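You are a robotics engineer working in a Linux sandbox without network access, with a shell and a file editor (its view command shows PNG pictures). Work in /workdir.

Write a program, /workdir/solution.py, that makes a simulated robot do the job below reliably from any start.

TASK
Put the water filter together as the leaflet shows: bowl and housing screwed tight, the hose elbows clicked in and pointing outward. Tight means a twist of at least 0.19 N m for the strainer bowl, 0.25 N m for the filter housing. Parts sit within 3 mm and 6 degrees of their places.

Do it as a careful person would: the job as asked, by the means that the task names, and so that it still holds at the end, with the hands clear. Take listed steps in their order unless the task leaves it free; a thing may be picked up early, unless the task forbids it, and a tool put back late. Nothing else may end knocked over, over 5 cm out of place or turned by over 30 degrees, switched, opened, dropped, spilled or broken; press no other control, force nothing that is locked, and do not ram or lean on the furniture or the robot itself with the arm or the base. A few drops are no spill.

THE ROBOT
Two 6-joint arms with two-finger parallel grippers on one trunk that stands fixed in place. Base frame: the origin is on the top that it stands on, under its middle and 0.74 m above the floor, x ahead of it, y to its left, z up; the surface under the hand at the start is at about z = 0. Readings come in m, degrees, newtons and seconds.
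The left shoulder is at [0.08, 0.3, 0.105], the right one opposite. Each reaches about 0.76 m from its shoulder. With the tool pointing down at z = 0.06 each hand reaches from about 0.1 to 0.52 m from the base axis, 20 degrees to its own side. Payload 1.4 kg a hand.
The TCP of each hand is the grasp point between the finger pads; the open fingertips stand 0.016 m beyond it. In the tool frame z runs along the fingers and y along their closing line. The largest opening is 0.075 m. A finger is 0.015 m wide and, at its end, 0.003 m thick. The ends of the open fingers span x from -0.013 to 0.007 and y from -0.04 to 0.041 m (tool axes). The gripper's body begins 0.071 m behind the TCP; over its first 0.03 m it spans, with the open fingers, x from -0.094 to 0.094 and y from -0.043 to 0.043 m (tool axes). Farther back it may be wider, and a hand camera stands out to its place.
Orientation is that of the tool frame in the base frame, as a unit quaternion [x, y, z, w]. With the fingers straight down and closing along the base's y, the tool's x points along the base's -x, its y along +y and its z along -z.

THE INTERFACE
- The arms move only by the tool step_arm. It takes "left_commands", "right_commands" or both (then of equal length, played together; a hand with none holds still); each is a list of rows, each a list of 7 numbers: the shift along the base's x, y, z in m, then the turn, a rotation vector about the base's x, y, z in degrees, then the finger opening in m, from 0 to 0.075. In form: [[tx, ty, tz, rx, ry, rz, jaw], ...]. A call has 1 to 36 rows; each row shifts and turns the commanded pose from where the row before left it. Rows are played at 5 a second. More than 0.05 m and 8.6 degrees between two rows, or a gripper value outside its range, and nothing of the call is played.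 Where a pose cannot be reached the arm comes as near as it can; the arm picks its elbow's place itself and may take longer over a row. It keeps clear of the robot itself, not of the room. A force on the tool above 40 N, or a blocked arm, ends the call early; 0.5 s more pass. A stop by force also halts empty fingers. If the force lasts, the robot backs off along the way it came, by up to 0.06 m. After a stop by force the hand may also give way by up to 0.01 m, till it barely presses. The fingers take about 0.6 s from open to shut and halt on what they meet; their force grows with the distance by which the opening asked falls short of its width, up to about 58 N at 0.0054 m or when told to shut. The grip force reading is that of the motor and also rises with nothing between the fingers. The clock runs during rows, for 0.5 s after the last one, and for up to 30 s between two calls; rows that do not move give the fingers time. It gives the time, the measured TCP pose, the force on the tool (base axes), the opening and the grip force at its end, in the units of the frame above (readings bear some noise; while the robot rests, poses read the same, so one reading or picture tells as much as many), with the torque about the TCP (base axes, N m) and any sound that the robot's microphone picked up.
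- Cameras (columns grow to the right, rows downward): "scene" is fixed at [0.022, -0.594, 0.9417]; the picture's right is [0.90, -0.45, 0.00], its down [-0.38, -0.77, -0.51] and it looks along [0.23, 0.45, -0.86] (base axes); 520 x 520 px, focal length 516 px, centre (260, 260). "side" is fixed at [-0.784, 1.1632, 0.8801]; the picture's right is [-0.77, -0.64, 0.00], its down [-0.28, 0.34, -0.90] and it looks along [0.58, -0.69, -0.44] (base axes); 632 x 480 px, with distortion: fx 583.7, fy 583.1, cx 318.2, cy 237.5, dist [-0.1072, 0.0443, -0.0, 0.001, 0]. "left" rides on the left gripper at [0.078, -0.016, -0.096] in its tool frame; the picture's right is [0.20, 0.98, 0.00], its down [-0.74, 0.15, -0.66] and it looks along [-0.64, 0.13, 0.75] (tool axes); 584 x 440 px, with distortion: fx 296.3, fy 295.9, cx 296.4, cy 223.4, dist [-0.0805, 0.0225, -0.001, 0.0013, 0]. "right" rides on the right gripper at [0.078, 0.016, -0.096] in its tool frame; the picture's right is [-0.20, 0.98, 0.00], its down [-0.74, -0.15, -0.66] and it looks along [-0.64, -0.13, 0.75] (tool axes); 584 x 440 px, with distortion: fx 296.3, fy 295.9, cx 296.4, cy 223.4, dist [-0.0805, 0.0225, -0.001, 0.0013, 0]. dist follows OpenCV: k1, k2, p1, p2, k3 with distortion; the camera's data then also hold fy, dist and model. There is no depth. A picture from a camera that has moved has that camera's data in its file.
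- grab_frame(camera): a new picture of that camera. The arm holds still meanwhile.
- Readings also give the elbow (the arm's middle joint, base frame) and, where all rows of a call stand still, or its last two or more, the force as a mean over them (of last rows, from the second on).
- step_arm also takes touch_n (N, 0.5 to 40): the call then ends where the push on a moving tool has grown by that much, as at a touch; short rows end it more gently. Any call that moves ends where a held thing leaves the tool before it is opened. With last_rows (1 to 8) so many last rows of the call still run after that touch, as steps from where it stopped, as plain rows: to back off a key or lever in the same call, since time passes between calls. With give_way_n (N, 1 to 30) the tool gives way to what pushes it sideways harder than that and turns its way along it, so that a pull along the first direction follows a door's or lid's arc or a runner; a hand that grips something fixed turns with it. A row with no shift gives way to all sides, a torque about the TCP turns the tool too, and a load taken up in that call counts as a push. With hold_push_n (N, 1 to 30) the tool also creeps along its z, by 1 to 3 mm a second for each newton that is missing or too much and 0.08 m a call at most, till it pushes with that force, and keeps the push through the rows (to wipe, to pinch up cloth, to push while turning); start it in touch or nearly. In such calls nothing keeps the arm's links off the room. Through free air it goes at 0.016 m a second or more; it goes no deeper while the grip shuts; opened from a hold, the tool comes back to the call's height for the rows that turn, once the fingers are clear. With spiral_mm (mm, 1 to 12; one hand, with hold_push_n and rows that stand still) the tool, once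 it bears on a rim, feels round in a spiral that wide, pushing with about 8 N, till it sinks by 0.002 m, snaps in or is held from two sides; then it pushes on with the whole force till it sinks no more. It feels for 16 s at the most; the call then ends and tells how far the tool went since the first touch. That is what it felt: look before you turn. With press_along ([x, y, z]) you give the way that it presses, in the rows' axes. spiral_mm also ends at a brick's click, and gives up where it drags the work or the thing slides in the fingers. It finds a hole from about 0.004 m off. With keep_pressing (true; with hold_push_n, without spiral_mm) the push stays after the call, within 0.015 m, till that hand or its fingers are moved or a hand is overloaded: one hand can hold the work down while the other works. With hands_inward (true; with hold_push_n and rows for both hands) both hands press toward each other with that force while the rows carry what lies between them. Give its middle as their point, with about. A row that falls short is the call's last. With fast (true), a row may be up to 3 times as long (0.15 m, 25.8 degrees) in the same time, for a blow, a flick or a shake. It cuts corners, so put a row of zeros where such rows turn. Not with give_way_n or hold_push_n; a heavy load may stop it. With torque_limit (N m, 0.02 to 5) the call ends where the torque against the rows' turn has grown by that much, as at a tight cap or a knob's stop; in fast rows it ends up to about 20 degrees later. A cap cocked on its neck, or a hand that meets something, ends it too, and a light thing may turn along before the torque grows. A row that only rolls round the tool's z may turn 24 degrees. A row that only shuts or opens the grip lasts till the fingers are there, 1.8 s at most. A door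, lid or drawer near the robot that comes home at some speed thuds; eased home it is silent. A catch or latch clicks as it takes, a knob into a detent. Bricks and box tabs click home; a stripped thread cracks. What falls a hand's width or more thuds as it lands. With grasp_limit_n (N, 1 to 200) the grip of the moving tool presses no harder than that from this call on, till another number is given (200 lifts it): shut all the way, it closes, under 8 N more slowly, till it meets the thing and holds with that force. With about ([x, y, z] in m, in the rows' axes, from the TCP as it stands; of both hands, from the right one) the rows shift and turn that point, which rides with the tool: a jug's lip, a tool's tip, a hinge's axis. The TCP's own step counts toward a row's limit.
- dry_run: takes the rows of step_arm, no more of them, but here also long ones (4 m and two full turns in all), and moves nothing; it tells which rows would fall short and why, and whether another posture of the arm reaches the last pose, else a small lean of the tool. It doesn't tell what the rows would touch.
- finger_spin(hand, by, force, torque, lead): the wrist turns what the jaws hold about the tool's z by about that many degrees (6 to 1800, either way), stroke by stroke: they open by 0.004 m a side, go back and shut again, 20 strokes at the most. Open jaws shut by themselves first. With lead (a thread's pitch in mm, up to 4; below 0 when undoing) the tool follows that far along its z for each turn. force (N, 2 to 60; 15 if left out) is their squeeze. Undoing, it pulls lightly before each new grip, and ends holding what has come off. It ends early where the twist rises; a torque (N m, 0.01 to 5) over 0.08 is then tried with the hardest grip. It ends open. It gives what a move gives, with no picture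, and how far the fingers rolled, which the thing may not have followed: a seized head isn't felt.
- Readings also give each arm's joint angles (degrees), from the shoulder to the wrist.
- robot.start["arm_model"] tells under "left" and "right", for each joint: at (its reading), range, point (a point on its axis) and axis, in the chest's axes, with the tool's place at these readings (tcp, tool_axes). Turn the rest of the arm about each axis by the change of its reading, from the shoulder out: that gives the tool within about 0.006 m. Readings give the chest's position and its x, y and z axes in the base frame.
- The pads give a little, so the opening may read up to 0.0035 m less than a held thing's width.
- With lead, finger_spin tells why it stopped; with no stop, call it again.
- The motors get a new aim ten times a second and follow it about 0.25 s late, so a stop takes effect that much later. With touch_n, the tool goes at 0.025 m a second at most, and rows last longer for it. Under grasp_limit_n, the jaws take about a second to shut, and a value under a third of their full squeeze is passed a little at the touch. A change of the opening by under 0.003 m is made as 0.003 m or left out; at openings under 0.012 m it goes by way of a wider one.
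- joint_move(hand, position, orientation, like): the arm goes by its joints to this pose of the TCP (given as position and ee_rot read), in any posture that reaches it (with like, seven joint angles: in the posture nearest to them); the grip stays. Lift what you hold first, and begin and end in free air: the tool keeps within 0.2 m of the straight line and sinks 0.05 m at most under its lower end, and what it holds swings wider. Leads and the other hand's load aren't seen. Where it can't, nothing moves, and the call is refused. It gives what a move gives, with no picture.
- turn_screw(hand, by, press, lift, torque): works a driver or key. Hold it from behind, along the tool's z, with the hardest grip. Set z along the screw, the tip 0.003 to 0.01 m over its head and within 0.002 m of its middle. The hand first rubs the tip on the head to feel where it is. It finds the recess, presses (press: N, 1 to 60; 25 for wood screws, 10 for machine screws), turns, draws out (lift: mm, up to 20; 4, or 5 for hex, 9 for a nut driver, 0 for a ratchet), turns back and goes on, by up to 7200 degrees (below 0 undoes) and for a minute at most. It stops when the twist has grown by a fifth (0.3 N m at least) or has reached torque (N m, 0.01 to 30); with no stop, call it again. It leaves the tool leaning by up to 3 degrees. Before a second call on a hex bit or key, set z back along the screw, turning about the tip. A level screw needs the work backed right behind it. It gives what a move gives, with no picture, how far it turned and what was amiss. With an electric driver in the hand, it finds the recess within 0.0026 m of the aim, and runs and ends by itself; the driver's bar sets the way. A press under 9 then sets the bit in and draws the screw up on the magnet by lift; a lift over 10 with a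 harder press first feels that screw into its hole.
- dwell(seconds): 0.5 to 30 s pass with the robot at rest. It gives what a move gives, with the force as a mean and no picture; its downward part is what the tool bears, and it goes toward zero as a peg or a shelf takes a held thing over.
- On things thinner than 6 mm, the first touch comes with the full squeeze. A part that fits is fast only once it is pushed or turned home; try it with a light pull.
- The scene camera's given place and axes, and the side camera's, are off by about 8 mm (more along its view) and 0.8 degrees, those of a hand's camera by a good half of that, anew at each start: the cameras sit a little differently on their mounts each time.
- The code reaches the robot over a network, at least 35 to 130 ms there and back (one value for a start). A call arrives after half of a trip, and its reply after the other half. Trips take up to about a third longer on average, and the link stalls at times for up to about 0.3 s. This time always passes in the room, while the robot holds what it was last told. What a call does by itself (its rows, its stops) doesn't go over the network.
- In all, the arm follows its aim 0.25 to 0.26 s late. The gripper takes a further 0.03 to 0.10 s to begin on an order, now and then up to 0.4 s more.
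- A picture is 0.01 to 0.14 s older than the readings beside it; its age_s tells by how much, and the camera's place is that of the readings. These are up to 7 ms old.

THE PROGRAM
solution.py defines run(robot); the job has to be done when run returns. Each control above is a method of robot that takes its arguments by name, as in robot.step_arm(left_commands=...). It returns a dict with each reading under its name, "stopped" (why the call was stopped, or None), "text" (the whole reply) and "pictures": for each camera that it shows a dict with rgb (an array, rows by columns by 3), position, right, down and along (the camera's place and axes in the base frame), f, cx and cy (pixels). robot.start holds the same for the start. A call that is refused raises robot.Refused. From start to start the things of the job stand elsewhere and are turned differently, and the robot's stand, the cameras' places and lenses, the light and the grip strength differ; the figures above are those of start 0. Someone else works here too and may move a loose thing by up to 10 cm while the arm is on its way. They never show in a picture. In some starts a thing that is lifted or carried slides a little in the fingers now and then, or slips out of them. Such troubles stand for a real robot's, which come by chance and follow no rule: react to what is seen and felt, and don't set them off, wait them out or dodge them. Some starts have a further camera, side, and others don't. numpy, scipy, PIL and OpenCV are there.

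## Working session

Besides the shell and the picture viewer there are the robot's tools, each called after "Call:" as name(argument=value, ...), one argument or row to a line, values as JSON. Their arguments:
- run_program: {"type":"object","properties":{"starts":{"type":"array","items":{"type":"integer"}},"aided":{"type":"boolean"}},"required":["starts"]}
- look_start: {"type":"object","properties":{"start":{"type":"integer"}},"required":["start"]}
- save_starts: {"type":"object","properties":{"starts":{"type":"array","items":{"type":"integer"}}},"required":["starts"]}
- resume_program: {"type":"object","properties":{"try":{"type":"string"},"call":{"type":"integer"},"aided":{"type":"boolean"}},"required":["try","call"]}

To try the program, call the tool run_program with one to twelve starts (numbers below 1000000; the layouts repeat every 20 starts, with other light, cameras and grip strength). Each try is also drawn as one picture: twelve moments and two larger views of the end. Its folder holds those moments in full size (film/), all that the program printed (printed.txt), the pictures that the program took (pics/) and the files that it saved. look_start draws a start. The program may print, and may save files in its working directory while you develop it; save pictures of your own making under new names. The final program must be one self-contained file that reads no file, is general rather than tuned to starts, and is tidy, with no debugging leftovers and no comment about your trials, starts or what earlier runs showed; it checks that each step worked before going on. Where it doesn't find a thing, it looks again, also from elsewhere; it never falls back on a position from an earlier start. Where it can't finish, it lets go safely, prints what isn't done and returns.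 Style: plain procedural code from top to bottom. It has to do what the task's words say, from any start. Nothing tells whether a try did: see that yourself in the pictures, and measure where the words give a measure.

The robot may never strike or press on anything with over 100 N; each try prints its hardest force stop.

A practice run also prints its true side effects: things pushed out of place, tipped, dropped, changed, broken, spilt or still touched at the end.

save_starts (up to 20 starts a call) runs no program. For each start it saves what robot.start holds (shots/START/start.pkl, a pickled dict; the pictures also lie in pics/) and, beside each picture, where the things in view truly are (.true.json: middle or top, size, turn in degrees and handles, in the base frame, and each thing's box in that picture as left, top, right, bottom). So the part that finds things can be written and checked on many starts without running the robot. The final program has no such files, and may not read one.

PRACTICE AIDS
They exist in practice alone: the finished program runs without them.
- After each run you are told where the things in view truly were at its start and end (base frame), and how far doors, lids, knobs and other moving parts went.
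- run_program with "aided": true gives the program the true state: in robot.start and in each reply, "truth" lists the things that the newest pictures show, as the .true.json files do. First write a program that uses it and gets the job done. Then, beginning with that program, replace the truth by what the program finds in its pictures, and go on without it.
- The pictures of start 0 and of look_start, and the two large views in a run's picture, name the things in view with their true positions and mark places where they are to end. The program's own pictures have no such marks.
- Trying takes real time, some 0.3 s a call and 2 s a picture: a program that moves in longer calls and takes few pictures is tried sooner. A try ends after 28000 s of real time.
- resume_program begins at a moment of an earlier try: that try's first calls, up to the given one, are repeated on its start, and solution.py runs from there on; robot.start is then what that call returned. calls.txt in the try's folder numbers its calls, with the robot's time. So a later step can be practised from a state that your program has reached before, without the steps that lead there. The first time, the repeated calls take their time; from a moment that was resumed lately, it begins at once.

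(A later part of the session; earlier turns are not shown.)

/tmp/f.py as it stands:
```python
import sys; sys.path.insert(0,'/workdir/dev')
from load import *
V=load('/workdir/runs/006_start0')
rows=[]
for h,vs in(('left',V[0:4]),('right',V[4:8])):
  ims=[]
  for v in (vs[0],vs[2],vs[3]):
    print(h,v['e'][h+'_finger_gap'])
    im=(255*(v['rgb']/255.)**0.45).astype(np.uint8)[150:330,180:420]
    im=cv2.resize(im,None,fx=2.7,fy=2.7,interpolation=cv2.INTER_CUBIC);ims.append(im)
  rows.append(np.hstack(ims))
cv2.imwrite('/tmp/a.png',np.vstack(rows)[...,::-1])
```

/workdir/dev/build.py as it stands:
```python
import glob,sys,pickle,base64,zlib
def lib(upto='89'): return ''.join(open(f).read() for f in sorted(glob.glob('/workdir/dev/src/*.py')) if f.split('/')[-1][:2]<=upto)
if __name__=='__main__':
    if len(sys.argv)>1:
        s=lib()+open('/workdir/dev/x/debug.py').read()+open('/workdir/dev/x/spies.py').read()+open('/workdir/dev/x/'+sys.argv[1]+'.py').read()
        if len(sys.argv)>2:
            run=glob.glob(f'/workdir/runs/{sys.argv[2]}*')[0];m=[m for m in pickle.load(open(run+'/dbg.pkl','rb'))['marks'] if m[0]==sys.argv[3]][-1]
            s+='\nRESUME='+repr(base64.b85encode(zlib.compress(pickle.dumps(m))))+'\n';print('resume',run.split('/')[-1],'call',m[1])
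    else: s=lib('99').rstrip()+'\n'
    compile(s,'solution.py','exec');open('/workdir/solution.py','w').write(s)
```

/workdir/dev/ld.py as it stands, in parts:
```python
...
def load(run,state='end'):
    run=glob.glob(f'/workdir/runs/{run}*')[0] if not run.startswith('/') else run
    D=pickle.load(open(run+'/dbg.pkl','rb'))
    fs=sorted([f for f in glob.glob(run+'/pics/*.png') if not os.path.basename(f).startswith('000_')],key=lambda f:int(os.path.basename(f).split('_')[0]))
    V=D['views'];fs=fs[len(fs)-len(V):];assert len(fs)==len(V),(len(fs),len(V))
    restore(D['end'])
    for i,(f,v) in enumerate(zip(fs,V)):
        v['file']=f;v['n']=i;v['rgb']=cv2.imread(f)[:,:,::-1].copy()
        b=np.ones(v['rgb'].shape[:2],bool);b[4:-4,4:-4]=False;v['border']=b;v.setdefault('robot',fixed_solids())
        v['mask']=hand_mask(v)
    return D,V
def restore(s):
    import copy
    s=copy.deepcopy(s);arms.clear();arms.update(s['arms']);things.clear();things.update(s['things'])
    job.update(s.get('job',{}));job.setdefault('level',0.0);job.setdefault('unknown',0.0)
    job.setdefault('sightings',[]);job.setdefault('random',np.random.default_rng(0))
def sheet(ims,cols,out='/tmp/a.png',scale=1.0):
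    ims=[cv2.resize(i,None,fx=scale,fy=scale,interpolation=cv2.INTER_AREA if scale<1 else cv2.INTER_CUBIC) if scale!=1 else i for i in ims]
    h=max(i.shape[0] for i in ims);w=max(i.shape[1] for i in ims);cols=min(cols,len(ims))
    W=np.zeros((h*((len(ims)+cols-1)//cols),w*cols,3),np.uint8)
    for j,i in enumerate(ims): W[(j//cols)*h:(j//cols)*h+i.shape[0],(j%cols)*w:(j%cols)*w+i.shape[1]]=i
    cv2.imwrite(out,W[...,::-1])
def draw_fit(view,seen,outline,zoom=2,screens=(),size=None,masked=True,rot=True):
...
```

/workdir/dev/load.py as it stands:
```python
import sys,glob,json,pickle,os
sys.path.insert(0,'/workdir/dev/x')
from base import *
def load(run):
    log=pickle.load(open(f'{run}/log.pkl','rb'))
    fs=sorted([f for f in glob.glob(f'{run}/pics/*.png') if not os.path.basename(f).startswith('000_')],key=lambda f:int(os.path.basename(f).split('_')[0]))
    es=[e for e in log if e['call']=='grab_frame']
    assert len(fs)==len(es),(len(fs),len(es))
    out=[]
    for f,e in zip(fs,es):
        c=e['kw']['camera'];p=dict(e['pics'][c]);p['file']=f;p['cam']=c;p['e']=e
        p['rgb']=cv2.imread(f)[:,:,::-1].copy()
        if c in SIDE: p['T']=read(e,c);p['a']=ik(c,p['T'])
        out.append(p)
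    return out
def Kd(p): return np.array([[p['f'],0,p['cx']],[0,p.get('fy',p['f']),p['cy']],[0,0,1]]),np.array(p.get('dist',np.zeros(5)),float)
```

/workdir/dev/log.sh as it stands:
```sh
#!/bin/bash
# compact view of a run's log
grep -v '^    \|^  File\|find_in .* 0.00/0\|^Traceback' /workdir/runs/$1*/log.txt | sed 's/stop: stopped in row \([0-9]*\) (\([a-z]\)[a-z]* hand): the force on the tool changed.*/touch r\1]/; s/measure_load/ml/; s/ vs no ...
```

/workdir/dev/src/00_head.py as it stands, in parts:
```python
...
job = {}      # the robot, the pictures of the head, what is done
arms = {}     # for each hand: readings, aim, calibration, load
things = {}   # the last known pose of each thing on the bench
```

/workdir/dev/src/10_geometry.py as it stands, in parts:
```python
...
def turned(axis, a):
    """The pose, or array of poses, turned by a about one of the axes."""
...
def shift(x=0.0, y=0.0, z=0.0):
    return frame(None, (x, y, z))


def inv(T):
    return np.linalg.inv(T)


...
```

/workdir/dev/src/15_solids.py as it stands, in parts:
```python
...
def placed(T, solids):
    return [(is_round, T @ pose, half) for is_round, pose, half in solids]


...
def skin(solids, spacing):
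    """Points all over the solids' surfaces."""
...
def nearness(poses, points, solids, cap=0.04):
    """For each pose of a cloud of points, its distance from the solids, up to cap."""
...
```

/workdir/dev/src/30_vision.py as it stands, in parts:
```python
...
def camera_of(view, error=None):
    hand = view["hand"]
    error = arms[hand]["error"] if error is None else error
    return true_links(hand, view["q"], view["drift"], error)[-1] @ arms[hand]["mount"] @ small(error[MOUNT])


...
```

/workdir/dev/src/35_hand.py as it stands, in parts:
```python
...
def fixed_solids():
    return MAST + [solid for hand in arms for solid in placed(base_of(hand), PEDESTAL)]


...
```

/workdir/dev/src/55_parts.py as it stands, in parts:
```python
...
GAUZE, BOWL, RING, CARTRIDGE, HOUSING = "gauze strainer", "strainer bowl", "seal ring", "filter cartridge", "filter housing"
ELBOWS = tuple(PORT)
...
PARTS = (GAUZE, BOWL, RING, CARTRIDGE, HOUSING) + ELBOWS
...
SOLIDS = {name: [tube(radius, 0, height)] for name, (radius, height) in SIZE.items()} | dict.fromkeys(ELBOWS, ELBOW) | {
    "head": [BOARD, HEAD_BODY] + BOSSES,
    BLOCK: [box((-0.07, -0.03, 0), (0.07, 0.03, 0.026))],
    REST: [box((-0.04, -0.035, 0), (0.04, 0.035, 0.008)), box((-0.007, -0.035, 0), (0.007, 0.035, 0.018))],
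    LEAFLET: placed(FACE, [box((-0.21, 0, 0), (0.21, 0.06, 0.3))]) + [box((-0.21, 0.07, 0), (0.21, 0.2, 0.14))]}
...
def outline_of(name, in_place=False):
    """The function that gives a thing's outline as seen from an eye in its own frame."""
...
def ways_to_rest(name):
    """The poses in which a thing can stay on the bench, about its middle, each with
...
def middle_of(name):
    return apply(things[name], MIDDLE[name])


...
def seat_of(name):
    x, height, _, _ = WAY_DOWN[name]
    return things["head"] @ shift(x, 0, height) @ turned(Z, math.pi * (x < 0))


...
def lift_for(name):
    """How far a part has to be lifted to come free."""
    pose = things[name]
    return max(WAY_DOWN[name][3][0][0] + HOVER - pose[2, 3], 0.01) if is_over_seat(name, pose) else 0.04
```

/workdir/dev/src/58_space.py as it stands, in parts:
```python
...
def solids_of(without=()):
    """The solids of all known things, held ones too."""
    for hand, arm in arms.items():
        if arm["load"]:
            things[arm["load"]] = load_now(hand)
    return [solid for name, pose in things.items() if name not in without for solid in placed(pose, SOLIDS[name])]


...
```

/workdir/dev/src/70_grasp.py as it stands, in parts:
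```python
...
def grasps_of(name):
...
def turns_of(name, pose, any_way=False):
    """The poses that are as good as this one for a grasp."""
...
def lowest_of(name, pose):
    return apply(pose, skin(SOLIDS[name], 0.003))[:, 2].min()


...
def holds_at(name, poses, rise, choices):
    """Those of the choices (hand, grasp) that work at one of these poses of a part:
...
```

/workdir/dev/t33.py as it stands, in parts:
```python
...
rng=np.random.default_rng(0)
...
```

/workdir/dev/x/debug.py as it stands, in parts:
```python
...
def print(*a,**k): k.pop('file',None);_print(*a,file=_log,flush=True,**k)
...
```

```bash
cd /workdir/dev; for s in 11 12 13 14; do echo "#### $s"; ./log.sh 029_start$s | grep -v 'ml True\|close_on True\|mark .* on call'; done
```

```text
#### 11
 find_in green elbow 0.84/3
== mark survey call 84 view 33
 found 11 t 289.2
 plan_for gauze right merit 0.92 lean -0 w26
 sink [][-0.3 -0.6 3.1]
 sink ['spiral_mm'][ 0.8 -0.7 -0.8]
 bring_down True at [ 0.8 -0.7 -0.8]
 find_on_head gauze [-0.6 -0.9 -0.6] [ 0. 0.6 -0. ]
== mark gauze done call 131 view 40
 t 414.9 cpu 76
 find_open_end [(40, -0.0), (41, -0.0), (42, 2.8), (43, 2.0)]
 plan_for bowl left merit 0.70 lean 58 w48
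 sink [][-0.4 -1. 12. ]
 bring_down True at [-0.4 -1. 12. ]
 plan_strokes right 26 lean 8.0
 twist 0.03; twist 0.04; twist 0.0; twist 0.0; twist 0.01; twist 0.02; twist 0.01; twist 0.28; twist 0.4; [ 230 touch r9]
 feel_top 1.1
== mark bowl done call 231 view 45
 t 691.0 cpu 84
 plan_for seal ring right merit 0.93 lean -0 w5
 bring_down True at [ 0. -0. 17.3]
 find_on_head seal ring [-0.4 -0.3 -1.1] [ 0.1 0.3 -0. ]
== mark seal ring done call 281 view 54
 t 775.9 cpu 89
 plan_for cartridge right merit 0.90 lean -12 w38
 sink [][ 0.2 0.7 -0.1]
 bring_down True at [ 0.2 0.7 -0.1]
 find_on_head cartridge [-0.4 -0.9 -1.2] [-0.5 0.4 -0. ]
== mark cartridge done call 330 view 63
 t 871.8 cpu 97
 find_open_end [(63, 0.0), (64, 3.0), (65, 3.0), (66, 1.5)]
 plan_for housing right merit 0.74 lean -48 w57
 sink [][-0.9 -0.1 7. ]
 bring_down True at [-0.9 -0.1 7. ]
 plan_strokes right 22 lean 16.0
 twist 0.06; twist -0.06; twist -0.02; twist -0.09; twist 0.0; twist 0.06; twist 0.04; twist 0.03; twist 0.33; twist 0.42; [ 423 touch r8]
 feel_top 0.8
== mark housing done call 424 view 74
 t 1137.7 cpu 103
 plan_for green elbow left merit 0.70 lean 50 w48
 settle 2.1mm 8 calls
 sink [][ 0. -0.4 13.6]
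 bring_down True at [ 0. -0.4 13.6]
 find_on_head green elbow [-0.2 -0.1 1. ] [ 0.1 -0.1 66.4]
 plan_twist left 66.4..0.0 w20 lean -20.0
 push True 4
 find_on_head green elbow [-0. 0.1 -0.3] [-0.1 0.1 1.9]
== mark green elbow done call 507 view 87
 t 1299.8 cpu 123
 plan_for orange elbow right merit 0.49 lean 75 w20 RELAY to [0.45 0.01 0.01] z[-0.9 0.5 0. ]
 [ 528 touch r8]
 plan_for orange elbow right merit 0.51 lean 50 w48
 sink [][-0.1 0.5 11.3]
 bring_down True at [-0.1 0.5 11.3]
 find_on_head orange elbow [0. 0.1 0.7] [ 0.4 0.6 -96.3]
 plan_twist right -96.3..0.0 w48 lean 12.0
 push True 5
 find_on_head orange elbow [-0.2 -0. 0.4] [-0.1 0.4 0.5]
== mark orange elbow done call 601 view 101
 t 1513.6 cpu 147
#### 12
== mark survey call 85 view 32
 found 11 t 311.3
 plan_for gauze left merit 0.92 lean -12 w26
 sink [][-0.3 -0.4 1. ]
 bring_down True at [-0.3 -0.4 1. ]
 find_on_head gauze None
 plan_for gauze left merit 0.92 lean -12 w26
 sink [][ 0.2 -0.9 5. ]
 sink ['spiral_mm'][ 0. -1.2 -0.6]
 bring_down True at [ 0. -1.2 -0.6]
 find_on_head gauze [ 0. -0.2 -0.1] [-1.1 -0.4 -0. ]
== mark gauze done call 188 view 54
 t 536.3 cpu 69
 find_open_end [(54, 0.0), (55, 0.0), (56, 2.5), (57, 2.7)]
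 plan_for bowl left merit 0.76 lean 42 w48
 sink [][ 0.2 -0.7 9.7]
 bring_down True at [ 0.2 -0.7 9.7]
 plan_strokes left 26 lean 16.0
 twist 0.02; twist -0.04; twist 0.04; twist 0.0; twist -0.06; twist 0.05; twist 0.02; twist 0.28; twist 0.37; [ 278 touch r8]
 feel_top 0.1
== mark bowl done call 279 view 59
 t 781.2 cpu 72
 plan_for seal ring right merit 0.89 lean -15 w5
 bring_down True at [ 0.5 -0.8 18.3]
 find_on_head seal ring [-0.2 0.5 -0.8] [ 0.1 -0.4 0. ]
== mark seal ring done call 337 view 68
 t 883.5 cpu 77
 plan_for cartridge left merit 0.86 lean -24 w38
 sink [][0.3 0.2 0.1]
 bring_down True at [0.3 0.2 0.1]
 find_on_head cartridge [ 0.3 -0.5 -0.7] [ 0.1 -0.1 -0. ]
== mark cartridge done call 391 view 77
 t 979.0 cpu 82
 find_open_end [(77, -0.0), (78, 0.0), (79, 3.0), (80, 3.0)]
 plan_for housing right merit 0.39 lean -112 w57 RELAY to [ 0.38 -0.36 0.03] z[-0.5 -0.9 0. ]
 [ 415 touch r10]
 plan_for housing right merit 0.75 lean -48 w57
 settle 2.1mm 8 calls
 sink [][-0.5 0.6 7.7]
 bring_down True at [-0.5 0.6 7.7]
 plan_strokes right 9 lean 16.0
 twist 0.06; twist 0.04; twist 0.03; twist 0.05; twist -0.03; twist 0.05; twist 0.03; twist 0.02; twist 0.05; twist -0.01; twist 0.01; twist 0.04; twist 0.02; twist 0.04; twist 0.03; twist 0.04; twist 0.02; twist 0.0; twist -0.05; twist -0.03; twist 0.0; twist
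 feel_top 0.0
== mark housing done call 599 view 89
 t 1441.4 cpu 97
 plan_for green elbow left merit 0.66 lean -58 w48
 sink [][ 0.2 -0.1 11.5]
 bring_down True at [ 0.2 -0.1 11.5]
 find_on_head green elbow [ 0. -0.2 1. ] [-0.3 0.1 97.3]
 plan_twist left 97.3..0.0 w20 lean -20.0
 push True 4
 find_on_head green elbow [-0.1 0. -0.4] [-0. -0.1 0.1]
== mark green elbow done call 706 view 102
 t 1634.0 cpu 109
 plan_for orange elbow left merit 0.42 lean 50 w48
 sink [][ 1.1 0.1 17. ]
 [ 745 stop: stopped in row 3 (left hand): it sank and bears again, or is held from two sides; the comm ]
 sink ['spiral_mm'][0.7 0.2 2.2]
 bring_down True at [0.7 0.2 2.2]
 find_on_head orange elbow [ 0.2 -0. 1.3] [ 0.3 -0.8 -177.1]
 plan_twist right -177.1..-147.6 w20 lean 10.0
 find_on_head orange elbow [-0.1 -0. 1.1] [ -0.5 0.9 -147.7]
 plan_twist right -147.7..-82.7 w11 lean -23.0
 find_on_head orange elbow [0.1 0.1 1.2] [ 0.3 0.8 -83.6]
 plan_twist right -83.6..0.0 w48 lean -0.0
 push True 4
 find_on_head orange elbow [0.1 0.1 0. ] [ 0.3 -0.7 0.5]
== mark orange elbow done call 832 view 115
 t 1903.8 cpu 140
#### 13
== mark survey call 90 view 33
 found 11 t 333.8
 plan_for gauze left merit 0.92 lean -12 w26
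 sink [][ 0.7 -0.9 0.6]
 bring_down True at [ 0.7 -0.9 0.6]
 find_on_head gauze [ 0.1 -0.1 0. ] [ 0.9 0.1 -0. ]
== mark gauze done call 157 view 46
 t 452.0 cpu 60
 find_open_end [(46, 0.0), (47, 0.0), (48, 1.6), (49, 2.2), (50, 1.2)]
 plan_for bowl left merit 0.42 lean 112 w48 RELAY to [0.25 0.25 0.02] z[-0.5 -0.9 0. ]
 [ 179 touch r9]
 plan_for bowl right merit 0.77 lean 42 w48
 sink [][ 1.9 0.5 11.2]
 bring_down True at [ 1.9 0.5 11.2]
 plan_strokes left 26 lean 16.0
 twist 0.07; twist 0.04; twist 0.02; twist 0.04; twist 0.04; twist 0.02; twist 0.04; twist 0.23; twist 0.26; twist 0.36; [ 284 touch r8]
 feel_top 0.5
== mark bowl done call 285 view 55
 t 811.9 cpu 78
 plan_for seal ring right merit 0.90 lean -15 w5
 bring_down True at [ 0.1 0.2 18.2]
 find_on_head seal ring [-0.2 0. 8.5] [-12.2 8.3 -0. ]
 [ 344 touch r5]
 touch_top right at [ 1.2 -2.2 17.5]
 find_on_head seal ring [-0.2 -0.1 8.1] [-3.8 14.2 -0. ]
 [ 363 touch r9]
 touch_top right at [-1.1 1.2 13.3]
 find_on_head seal ring [ 0. -0.2 6.8] [-12.4 -3.1 0. ]
 touch_top left at [ 0.6 -0.2 3.7]
 find_on_head seal ring [ 0.6 0.2 -0.8] [-0.8 1.5 0. ]
== mark seal ring done call 389 view 70
 t 1019.1 cpu 92
 plan_for cartridge right merit 0.85 lean -24 w38
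 sink [][ 0. 0.8 -0.2]
 bring_down True at [ 0. 0.8 -0.2]
 find_on_head cartridge [-0.8 -0.2 -0.5] [-0.1 0.1 -0. ]
== mark cartridge done call 430 view 77
 t 1103.8 cpu 96
 find_open_end [(77, 0.0), (78, -0.0), (79, 3.0), (80, 3.0)]
 plan_for housing left merit 0.56 lean 50 w57
 sink [][-0.4 0.4 6.6]
 bring_down True at [-0.4 0.4 6.6]
 plan_strokes right 9 lean 16.0
 twist 0.01; twist 0.02; twist 0.01; twist 0.04; twist 0.01; twist 0.08; twist 0.04; twist 0.03; twist -0.03; twist 0.07; twist 0.05; twist -0.01; twist 0.01; twist 0.01; twist 0.07; twist 0.04; twist 0.0; twist 0.01; twist -0.01; twist 0.0; twist 0.02; twist 
 feel_top 1.1
== mark housing done call 671 view 92
 t 1564.8 cpu 104
 plan_for green elbow left merit 0.29 lean -125 w48 RELAY to [0.26 0.32 0.01] z[0. 1. 0.]
 [ 694 touch r9]
 plan_for green elbow left merit 0.66 lean -58 w48
 sink [][ 0.2 -0.1 12. ]
 bring_down True at [ 0.2 -0.1 12. ]
 find_on_head green elbow [0. 0.1 0.7] [-0.2 -0.2 98.5]
 plan_twist left 98.5..0.0 w20 lean -20.0
 push True 5
 find_on_head green elbow [-0.1 0. -0.4] [0. 0.4 0.4]
== mark green elbow done call 782 view 106
 t 1807.0 cpu 124
 plan_for orange elbow left merit 0.51 lean 90 w20 RELAY to [0.28 0.31 0.01] z[-0.5 -0.9 0. ]
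 [ 799 touch r9]
 plan_for orange elbow right merit 0.70 lean 50 w48
 sink [][ 0.1 0.7 12.1]
 bring_down True at [ 0.1 0.7 12.1]
 find_on_head orange elbow [-0.1 -0. 0.3] [ -0.1 -0.2 -83.7]
 plan_twist right -83.7..0.0 w48 lean -0.0
 push True 5
 find_on_head orange elbow [ 0.1 0. -0.1] [ 0.1 -0.2 1.3]
== mark orange elbow done call 872 view 120
 t 2014.2 cpu 149
#### 14
 find_in cartridge 0.84/2
 find_in gauze 0.84/3
 find_in bowl 0.70/3
== mark survey call 83 view 32
 found 11 t 295.1
 plan_for gauze left merit 0.92 lean -12 w26
 sink [][ 0.8 -0.6 2.5]
 bring_down True at [ 0.8 -0.6 2.5]
 find_on_head gauze [-0.1 0.3 -0.1] [ 0. -0. 0.]
== mark gauze done call 127 view 39
 t 379.6 cpu 54
 find_open_end [(39, -0.0), (40, -0.0), (41, 0.0), (42, 0.0), (43, 1.7), (44, 1.6), (45, 1.1)]
 plan_for bowl left merit 0.52 lean -79 w48
 sink [][-0. -1.1 9.2]
 bring_down True at [-0. -1.1 9.2]
 plan_strokes left 26 lean 8.0
 twist 0.05; twist 0.06; twist 0.05; twist 0.03; twist 0.05; twist 0.06; twist 0.03; twist 0.41; [ 218 touch r8]
 feel_top 0.3
== mark bowl done call 219 view 47
 t 626.0 cpu 63
 plan_for seal ring right merit 0.88 lean -15 w5
 bring_down True at [ 0.5 1.1 21.5]
 find_on_head seal ring [-0. -0.2 7.9] [-10.3 -8.4 -0. ]
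 touch_top left at [ 0. -0.7 3.4]
 find_on_head seal ring [ 0.4 -0.4 -0.5] [-0.8 0.4 -0. ]
== mark seal ring done call 297 view 58
 t 769.4 cpu 72
 plan_for cartridge right merit 0.85 lean -24 w38
 sink [][ 0.2 -0.3 -0.2]
 bring_down True at [ 0.2 -0.3 -0.2]
 find_on_head cartridge [ 0.6 -0.6 -0.9] [-0.1 -0. -0. ]
== mark cartridge done call 342 view 65
 t 856.3 cpu 77
 find_open_end [(65, 0.0), (66, 0.0), (67, 3.0), (68, 3.0)]
 plan_for housing right merit 0.71 lean 58 w57
 sink [][ 0. -0.1 6.6]
 bring_down True at [ 0. -0.1 6.6]
 plan_strokes left 16 lean 16.0
 twist 0.01; twist 0.02; twist 0.06; twist -0.01; twist -0.02; twist -0.02; twist 0.04; twist 0.05; twist 0.0; twist 0.07; twist -0.03; twist -0.01; twist 0.4; twist 0.48; [ 475 touch r7]
 feel_top 0.5
== mark housing done call 476 view 74
 t 1191.7 cpu 84
 plan_for green elbow left merit 0.48 lean 75 w20 RELAY to [0.53 0.28 0.01] z[-0.5 -0.9 0. ]
 [ 492 touch r10]
 plan_for green elbow left merit 0.68 lean 50 w48
 sink [][-0.5 -0.5 14.2]
 bring_down True at [-0.5 -0.5 14.2]
 find_on_head green elbow [-0.1 0. 1. ] [ -0.1 -0.2 105.9]
 plan_twist left 105.9..0.0 w20 lean -20.0
 push True 5
 find_on_head green elbow [-0.1 0.1 -0.5] [0.2 0.1 0.5]
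== mark green elbow done call 568 view 86
 t 1401.4 cpu 104
<run_path>.Unfinished: no hand can get at the orange elbow
```

View /workdir/runs/029_start14/film.png

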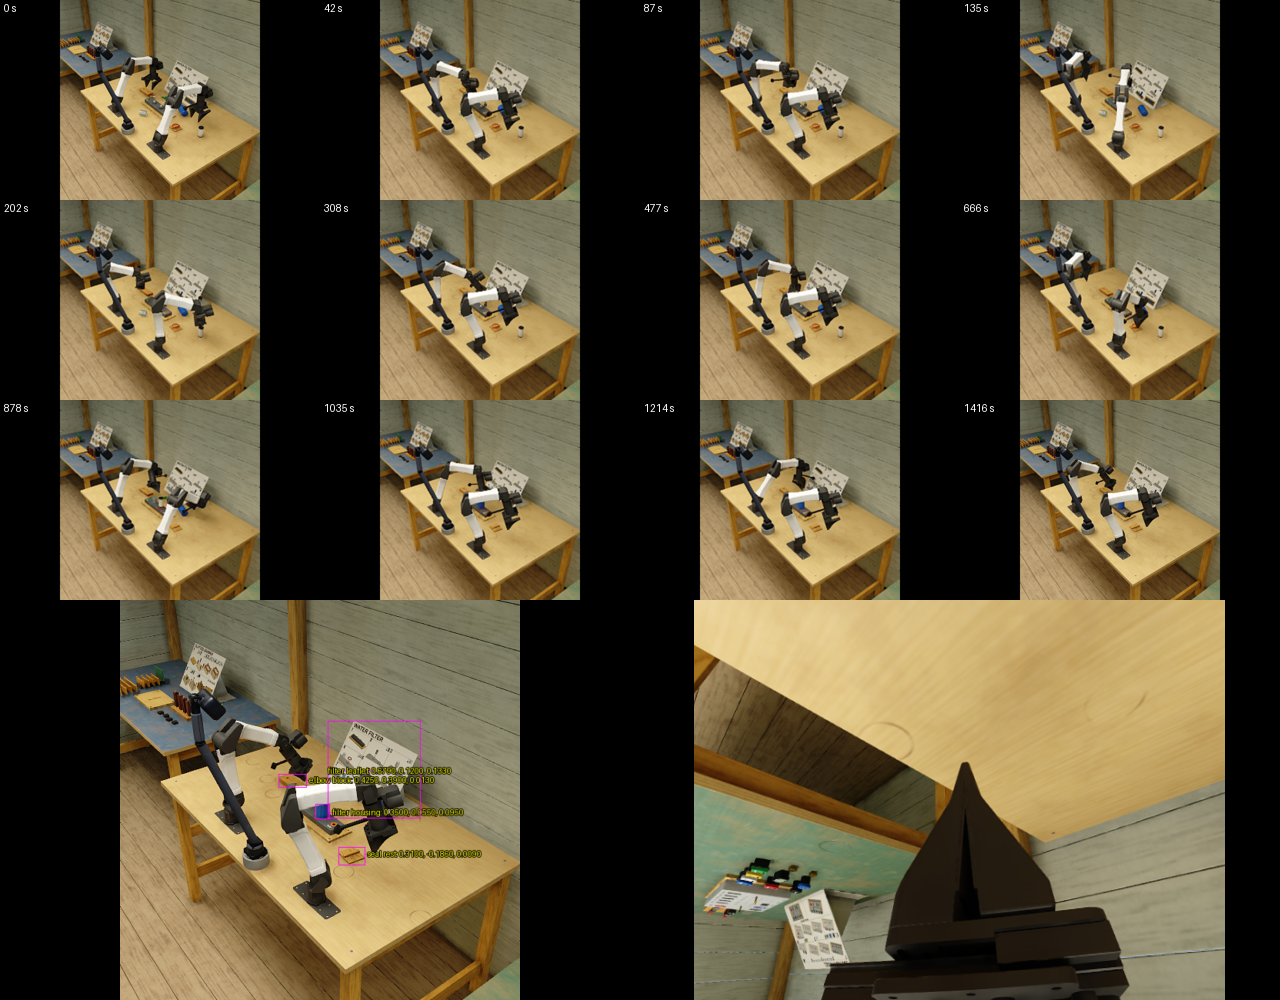

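```bash
cd /workdir/dev && cat > t44.py <<'EOF'
from ld import *
D,V=load('029_start14')
name=ELBOWS[1];print(things[name].round(3), inv(things['head'])@things[name], lowest_of(name,things[name]))
ims=[draw_fit(v,inv(camera_of(v))@things[name],outline_of(name),2,size=(640,520)) for v in V[-2:]]
D2,V2=load('029_start12')
k=[m for m in D2['marks'] if m[0]=='gauze strainer on'][0][1]
vs=[v for v in V2 if v['call']>k][:6]
for v in vs:
    restore(v['state']);ims.append(draw_fit(v,inv(camera_of(v))@seat_of(GAUZE),outline_of(GAUZE),3,size=(320,260)))
sheet(ims[2:],4,'/tmp/b.png');sheet(ims[:2],2,'/tmp/a.png')
EOF
python3 t44.py && echo ok
```

```text
[[-0.617  0.181 -0.766  0.432]
 [-0.731  0.228  0.643  0.269]
 [ 0.291  0.957 -0.009  0.009]
 [ 0.     0.     0.     1.   ]] [[ 0.7188 -0.2244 -0.658  -0.1651]
 [-0.6314  0.1851 -0.753   0.0924]
 [ 0.2908  0.9567 -0.0086  0.009 ]
 [ 0.      0.      0.      1.    ]] -0.001636923559282773
ok
```

View /tmp/a.png

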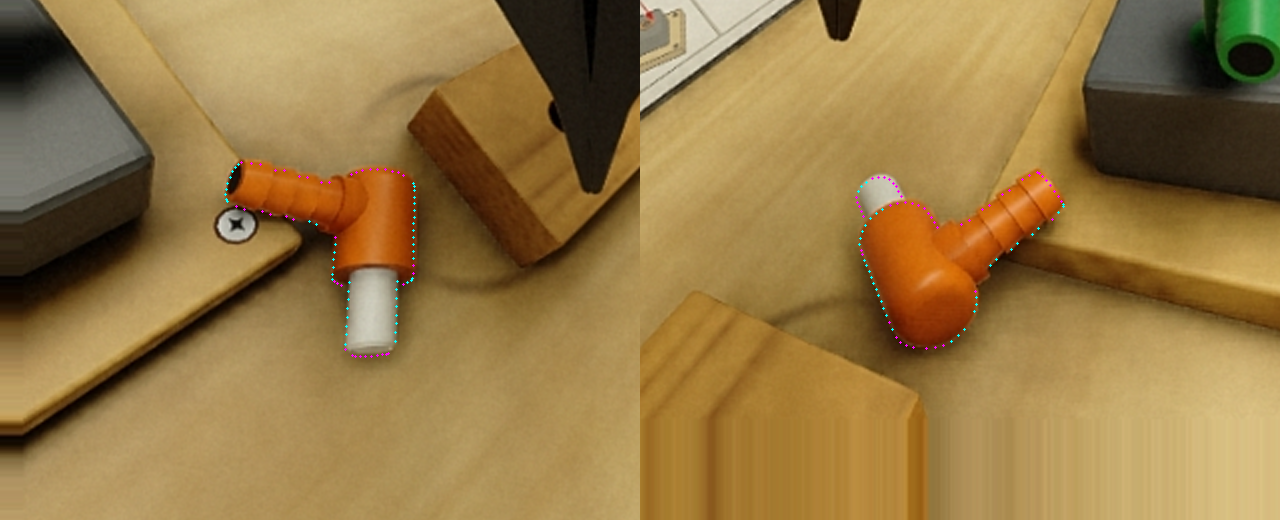

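View /tmp/b.png

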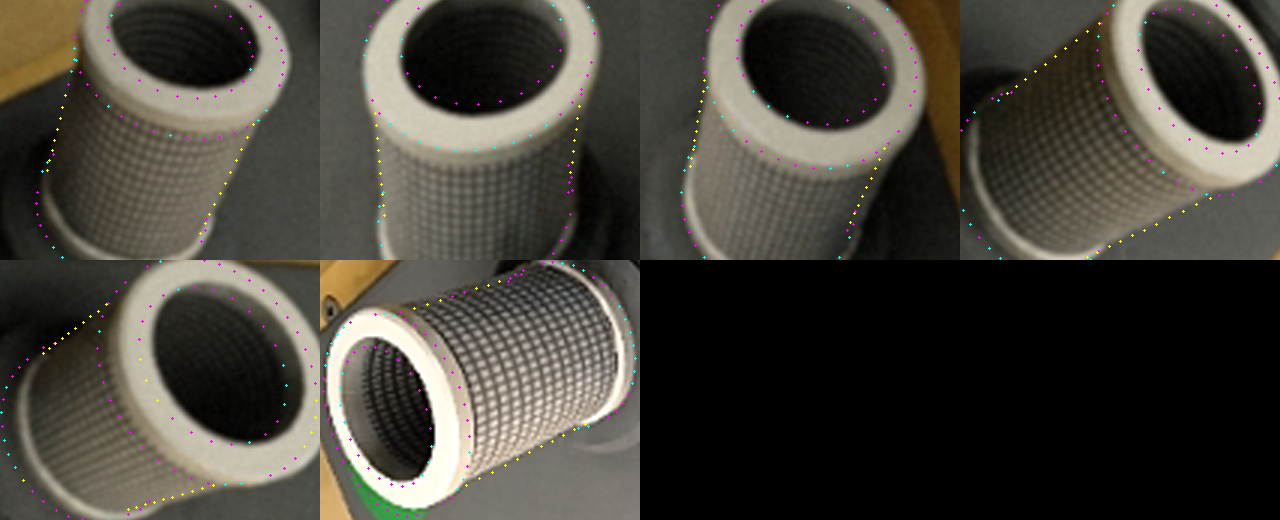

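```bash
cd /workdir/dev && for f in t30 t35 t38 t40; do echo "## $f"; cat $f.py; done; ls /workdir/shots
```

```text
## t30
exec(open('/workdir/dev/gfit.py').read())
def show(run,name,ns,cols=4,size=380,zoom=2,pose=None,raw=False):
    D,V=load(run);ims=[]
    for n in ns:
        v=V[n];restore(v['state']);p=things.get(name) if pose is None else pose
        if p is None: p=last
        last=p
        im=draw_fit(v,inv(camera_of(v))@p,outline_of(name),zoom,screens=placed(inv(camera_of(v)),screens_in(v,(name,REST))),size=(size,size)).copy()
        cv2.putText(im,str(n),(5,25),0,0.8,(255,255,255),2);ims.append(im)
    sheet(ims,cols)
if __name__=='__main__': show(sys.argv[1],eval(sys.argv[2]),eval(sys.argv[3]),*map(eval,sys.argv[4:]))
## t35
exec(open('/workdir/dev/gfit.py').read())
def masks(items,out='/tmp/a.png',size=230):
    ims=[]
    for run,name,place,k in items:
        D,V=load(run)
        for n in list(things):
            if n==name: del things[n]
        for v in best_views(name,np.array(place),V,k):
            c=pixels(v,apply(inv(camera_of(v)),np.array(place)));s=int(2*extent_of(name)*v['f']/norm(camera_of(v)[:3,3]-place))
            m=colour_mask(name,v);im=v['rgb'].copy();im[m]=(255,0,255)
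            l,r,b=[cv2.getRectSubPix(np.ascontiguousarray(x),(5,5),tuple(map(float,c))).mean() for x in colours(v)]
            t=np.vstack([cv2.resize(cv2.getRectSubPix(x,(s,s),tuple(map(float,c))),(size,size))[::-1,::-1] for x in (v['rgb'],im)]).copy()
            cv2.putText(t,f"{v['n']} {l:.2f} {r:.2f} {b:.2f}",(3,16),0,0.55,(255,255,255),2);ims.append(t)
    sheet(ims,7,out)
if __name__=='__main__':
    masks([('020_start4',REST,(0.17,-0.252,0.009),3),('020_start4',CARTRIDGE,(0.1735,-0.1347,0.04),3),('009_start3',GAUZE,(0.445,0.241,0.02),5),('009_start3',ELBOWS[1],(0.1335,0.4631,0.007),3)])
## t38
exec(open('/workdir/dev/gfit.py').read())
def replay(run,name,groups):
    D,V=load(run)
    for g in groups:
        restore(V[g[-1]]['state']);views=[V[k] for k in g];guess=things[name];S=[sight_by_head(v,name) for v in views]
        out=[]
        for slack in (0.2,1.0):
          for prior in (spread((3*MM,3*MM,5*MM),(4*DEG,4*DEG,15*DEG),shift(*-MIDDLE[name])),spread((.5*MM,.5*MM,4*MM),(1.5*DEG,1.5*DEG,15*DEG),shift(z=-0.012))):
            sh,p=fit_part(name,guess,prior,[s[:3]+(max(slack,s[3]),) for s in S],(12,8,5,3,2));d=difference(seat_of(name),p);out.append(f'{sh:.2f} {mm(d[:3])} {dg(d[3:])}')
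        print(g,[s[3] for s in S],[float(mm(norm((s[1]-camera_of(s[0]))[:3,3]))) for s in S]);print('   ',' | '.join(out))
replay('021_start4',ELBOWS[0],[(101,102),(101,102,103,104),(112,113),(115,116),(118,119)])
replay('021_start4',ELBOWS[1],[(130,131),(132,133),(134,135),(136,137)])
replay('021_start5',ELBOWS[0],[(100,101)])
## t40
exec(open('/workdir/dev/gfit.py').read())
D,V=load('021_start4');S=V[130]['state']
import time
for hx,hy in ((0.3,-0.05),(0.3,0.05),(0.35,0.0),(0.35,0.05),(0.35,-0.05),(0.26,0.0)):
  for name in ELBOWS[1:]:
    restore(S);things['head']=shift(hx,hy)@turned(Z,-math.pi/2)
    for n in PARTS: things[n]=seat_of(n)
    things[LEAFLET]=shift(hx+0.14,hy)@turned(Z,-math.pi/2)
    for n in (BLOCK,REST): del things[n]
    job['level']=0;out=[]
    for a in (-170,-130,-90,-50,0,90,155):
        s=str(a);a*=DEG
        for k in range(6):
            try: h,g,t=plan_twist(name,a)
            except Unfinished: s+='X';break
            a=wrap(t[-1]);s+=f"{h[0]}{'L' if g['width']>0.03 else 'u' if g['width']>0.015 else 's'}"+(f'{np.degrees(a):.0f}' if abs(a)>DEG else '')
            if abs(a)<DEG: break
        out.append(s)
    print(hx,hy,name[:5],' '.join(out),flush=True)
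0
1
10
11
12
13
14
15
16
17
18
19
2
3
4
5
6
7
8
9
```

```bash
cd /workdir/dev && ls /workdir/shots/0 /workdir/shots/0/pics; cat /workdir/shots/0/pics/*scene*.true.json | head -c 1500; grep -l "true.json" *.py; cat t24.py | head -60
```

```text
/workdir/shots/0:
pics
start.pkl

/workdir/shots/0/pics:
000_left.json
000_left.png
000_left.true.json
000_right.json
000_right.png
000_right.true.json
000_scene.json
000_scene.png
000_scene.true.json
000_side.json
000_side.png
000_side.true.json
{"time_s": 0.0, "things": [{"name": "gauze strainer", "centre": [0.287, 0.211, 0.02], "size": [0.026, 0.026, 0.04], "yaw": -105.0, "tilt": 0, "foot_top_z": [0.0, 0.04], "box": [193, 147, 206, 167]}, {"name": "seal ring", "centre": [0.271, -0.29, 0.02], "size": [0.057, 0.057, 0.004], "yaw": 65.0, "tilt": 0, "foot_top_z": [0.018, 0.022], "box": [281, 324, 311, 353]}, {"name": "filter cartridge", "centre": [0.287, -0.459, 0.04], "size": [0.038, 0.038, 0.08], "yaw": 159.0, "tilt": 0, "foot_top_z": [0.0, 0.08], "box": [338, 394, 367, 429]}, {"name": "strainer bowl", "centre": [0.162, 0.207, 0.024], "size": [0.048, 0.048, 0.058], "yaw": 65.0, "tilt": 90, "foot_top_z": [0.0, 0.048], "box": [134, 159, 164, 191]}, {"name": "filter housing", "centre": [0.502, -0.279, 0.029], "size": [0.057, 0.057, 0.098], "yaw": -43.0, "tilt": 90, "foot_top_z": [0.0, 0.057], "box": [367, 271, 422, 303]}, {"name": "hose elbow", "centre": [0.26, 0.431, 0.008], "size": [0.048, 0.021, 0.047], "yaw": 85.0, "tilt": 90, "foot_top_z": [-0.005, 0.022], "box": [145, 95, 166, 112]}, {"name": "hose elbow", "centre": [0.219, 0.08, 0.014], "size": [0.048, 0.021, 0.047], "yaw": 53.0, "tilt": 90, "foot_top_z": [-0.002, 0.03], "box": [183, 199, 205, 220]}, {"name": "elbow block", "centre": [0.375, 0.29, 0.013], "size": [0.14, 0.06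, 0.026], "yaw": -90.0, "tilt": 0, "foot_top_z": [0.0, 0.026], "box": [198, 100, 243, 152]}, {"name": "seal rest", "centre": [0.271, -0.29, 0.009], "size": [0.08, 0.07, 0.018], "yaw": -115.0, gfit.py
t3.py
from ld import *
def crops(run,ns,point,size=200,zoom=2,cols=4,out='/tmp/a.png'):
    D,V=load(run);ims=[]
    for n in ns:
        v=V[n];restore(v['state']);p=apply(things['head'],point);uv=pixels(v,apply(inv(camera_of(v)),p))
        im=cv2.resize(cv2.getRectSubPix(v['rgb'],(size,size),tuple(map(float,uv))),None,fx=zoom,fy=zoom,interpolation=cv2.INTER_CUBIC)
        up=pixels(v,apply(inv(camera_of(v)),p+0.01*UP))-uv
        im=np.rot90(im,int(round(math.atan2(up[0],-up[1])/(math.pi/2)))%4).copy()
        cv2.putText(im,str(n),(5,25),0,0.8,(255,255,255),2);ims.append(im)
    sheet(ims,cols,out)
if __name__=='__main__': crops(sys.argv[1],eval(sys.argv[2]),eval(sys.argv[3]),*map(int,sys.argv[4:]))
```

```bash
cd /workdir/dev && cat > mc.py <<'EOF'
from ld import *
import time
def states():
    out=[]
    for r in sorted(glob.glob('/workdir/runs/*')):
        if r.split('/')[-1]<'020' or not os.path.exists(r+'/dbg.pkl'): continue
        D=pickle.load(open(r+'/dbg.pkl','rb'))
        for m in D['marks']:
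            if m[0]=='survey' and len(m[2]['things'])==11: out.append((r.split('/')[-1],m[2]))
    return out
def prepare(s,name):
    restore(s)
    for a in arms.values(): a['failed']=[]
    for n in PARTS[:PARTS.index(name)]: things[n]=seat_of(n)
def gapto(name,pose,solids): return nearness(pose[None],skin(SOLIDS[name],0.004),solids,0.3)[0]
def displaced(name,rng):
    m=middle_of(name)
    for _ in range(200):
        a=rng.uniform(0,7);p=m[:2]+rng.uniform(0.03,0.1)*np.array([math.cos(a),math.sin(a)])
        ways=ways_to_rest(name)
        rest=ways[rng.integers(2)][0] if name in ELBOWS else ways[0][0] if name in (BOWL,HOUSING) else ways[1][0]
        pose=shift(*p)@turned(Z,rng.uniform(0,7))@rest
        if gapto(name,pose,solids_of((name,))+fixed_solids())>0.002 and p[0]>0.08 and abs(p[1])<0.58: return pose
def near(name):
    d=[(gapto(name,things[name],placed(things[n],SOLIDS[n])),n.split()[-1]) for n in things if n!=name]+[(gapto(name,things[name],fixed_solids()),'robot')]
    return ' '.join(f'{n}{x*1000:.0f}' for x,n in sorted(d)[:2])
if __name__=='__main__':
    S=states();rng=np.random.default_rng(1);N=int(sys.argv[2])
    for name in [PARTS[int(k)] for k in sys.argv[1]]:
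        bad=0;tot=0;t=time.time()
        for run,s in S:
            for k in range(N):
                prepare(s,name)
                if k: things[name]=displaced(name,rng)
                job['level']=min(lowest_of(name,things[name]),0.002);tot+=1
                if not holds_at(name,turns_of(name,things[name]),lift_for(name),product(arms,grasps_of(name))):
                    bad+=1;print('   ',run,k,middle_of(name).round(2)[:2],near(name))
        print(name,bad,'/',tot,round(time.time()-t),'s',flush=True)
EOF
python3 mc.py 0123456 8
```

```text
gauze strainer 0 / 120 14 s
    020_start4 4 [0.14 0.27] robot16 elbow25
    022_start6 0 [0.16 0.33] robot25 elbow131
    029_start11 6 [ 0.1  -0.03] robot18 head102
strainer bowl 3 / 120 8 s
seal ring 0 / 120 10 s
filter cartridge 0 / 120 43 s
    029_start12 2 [ 0.6  -0.34] leaflet41 rest145
    029_start12 4 [ 0.63 -0.32] leaflet27 rest151
    029_start13 0 [ 0.54 -0.07] leaflet8 head95
    029_start13 2 [ 0.51 -0.16] leaflet36 head67
    029_start13 4 [ 0.47 -0.05] head12 leaflet39
    029_start13 7 [ 0.5  -0.07] leaflet21 head39
filter housing 6 / 120 15 s
    021_start5 0 [0.14 0.26] robot22 elbow111
    022_start6 2 [0.51 0.11] leaflet16 head75
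    029_start13 2 [0.68 0.26] leaflet55 block211
    029_start13 3 [0.67 0.25] leaflet36 block197
    029_start13 4 [0.62 0.3 ] leaflet95 block150
    029_start13 6 [0.63 0.24] leaflet37 block170
green elbow 6 / 120 29 s
    029_start14 0 [0.41 0.28] head-2 block13
orange elbow 1 / 120 27 s
```

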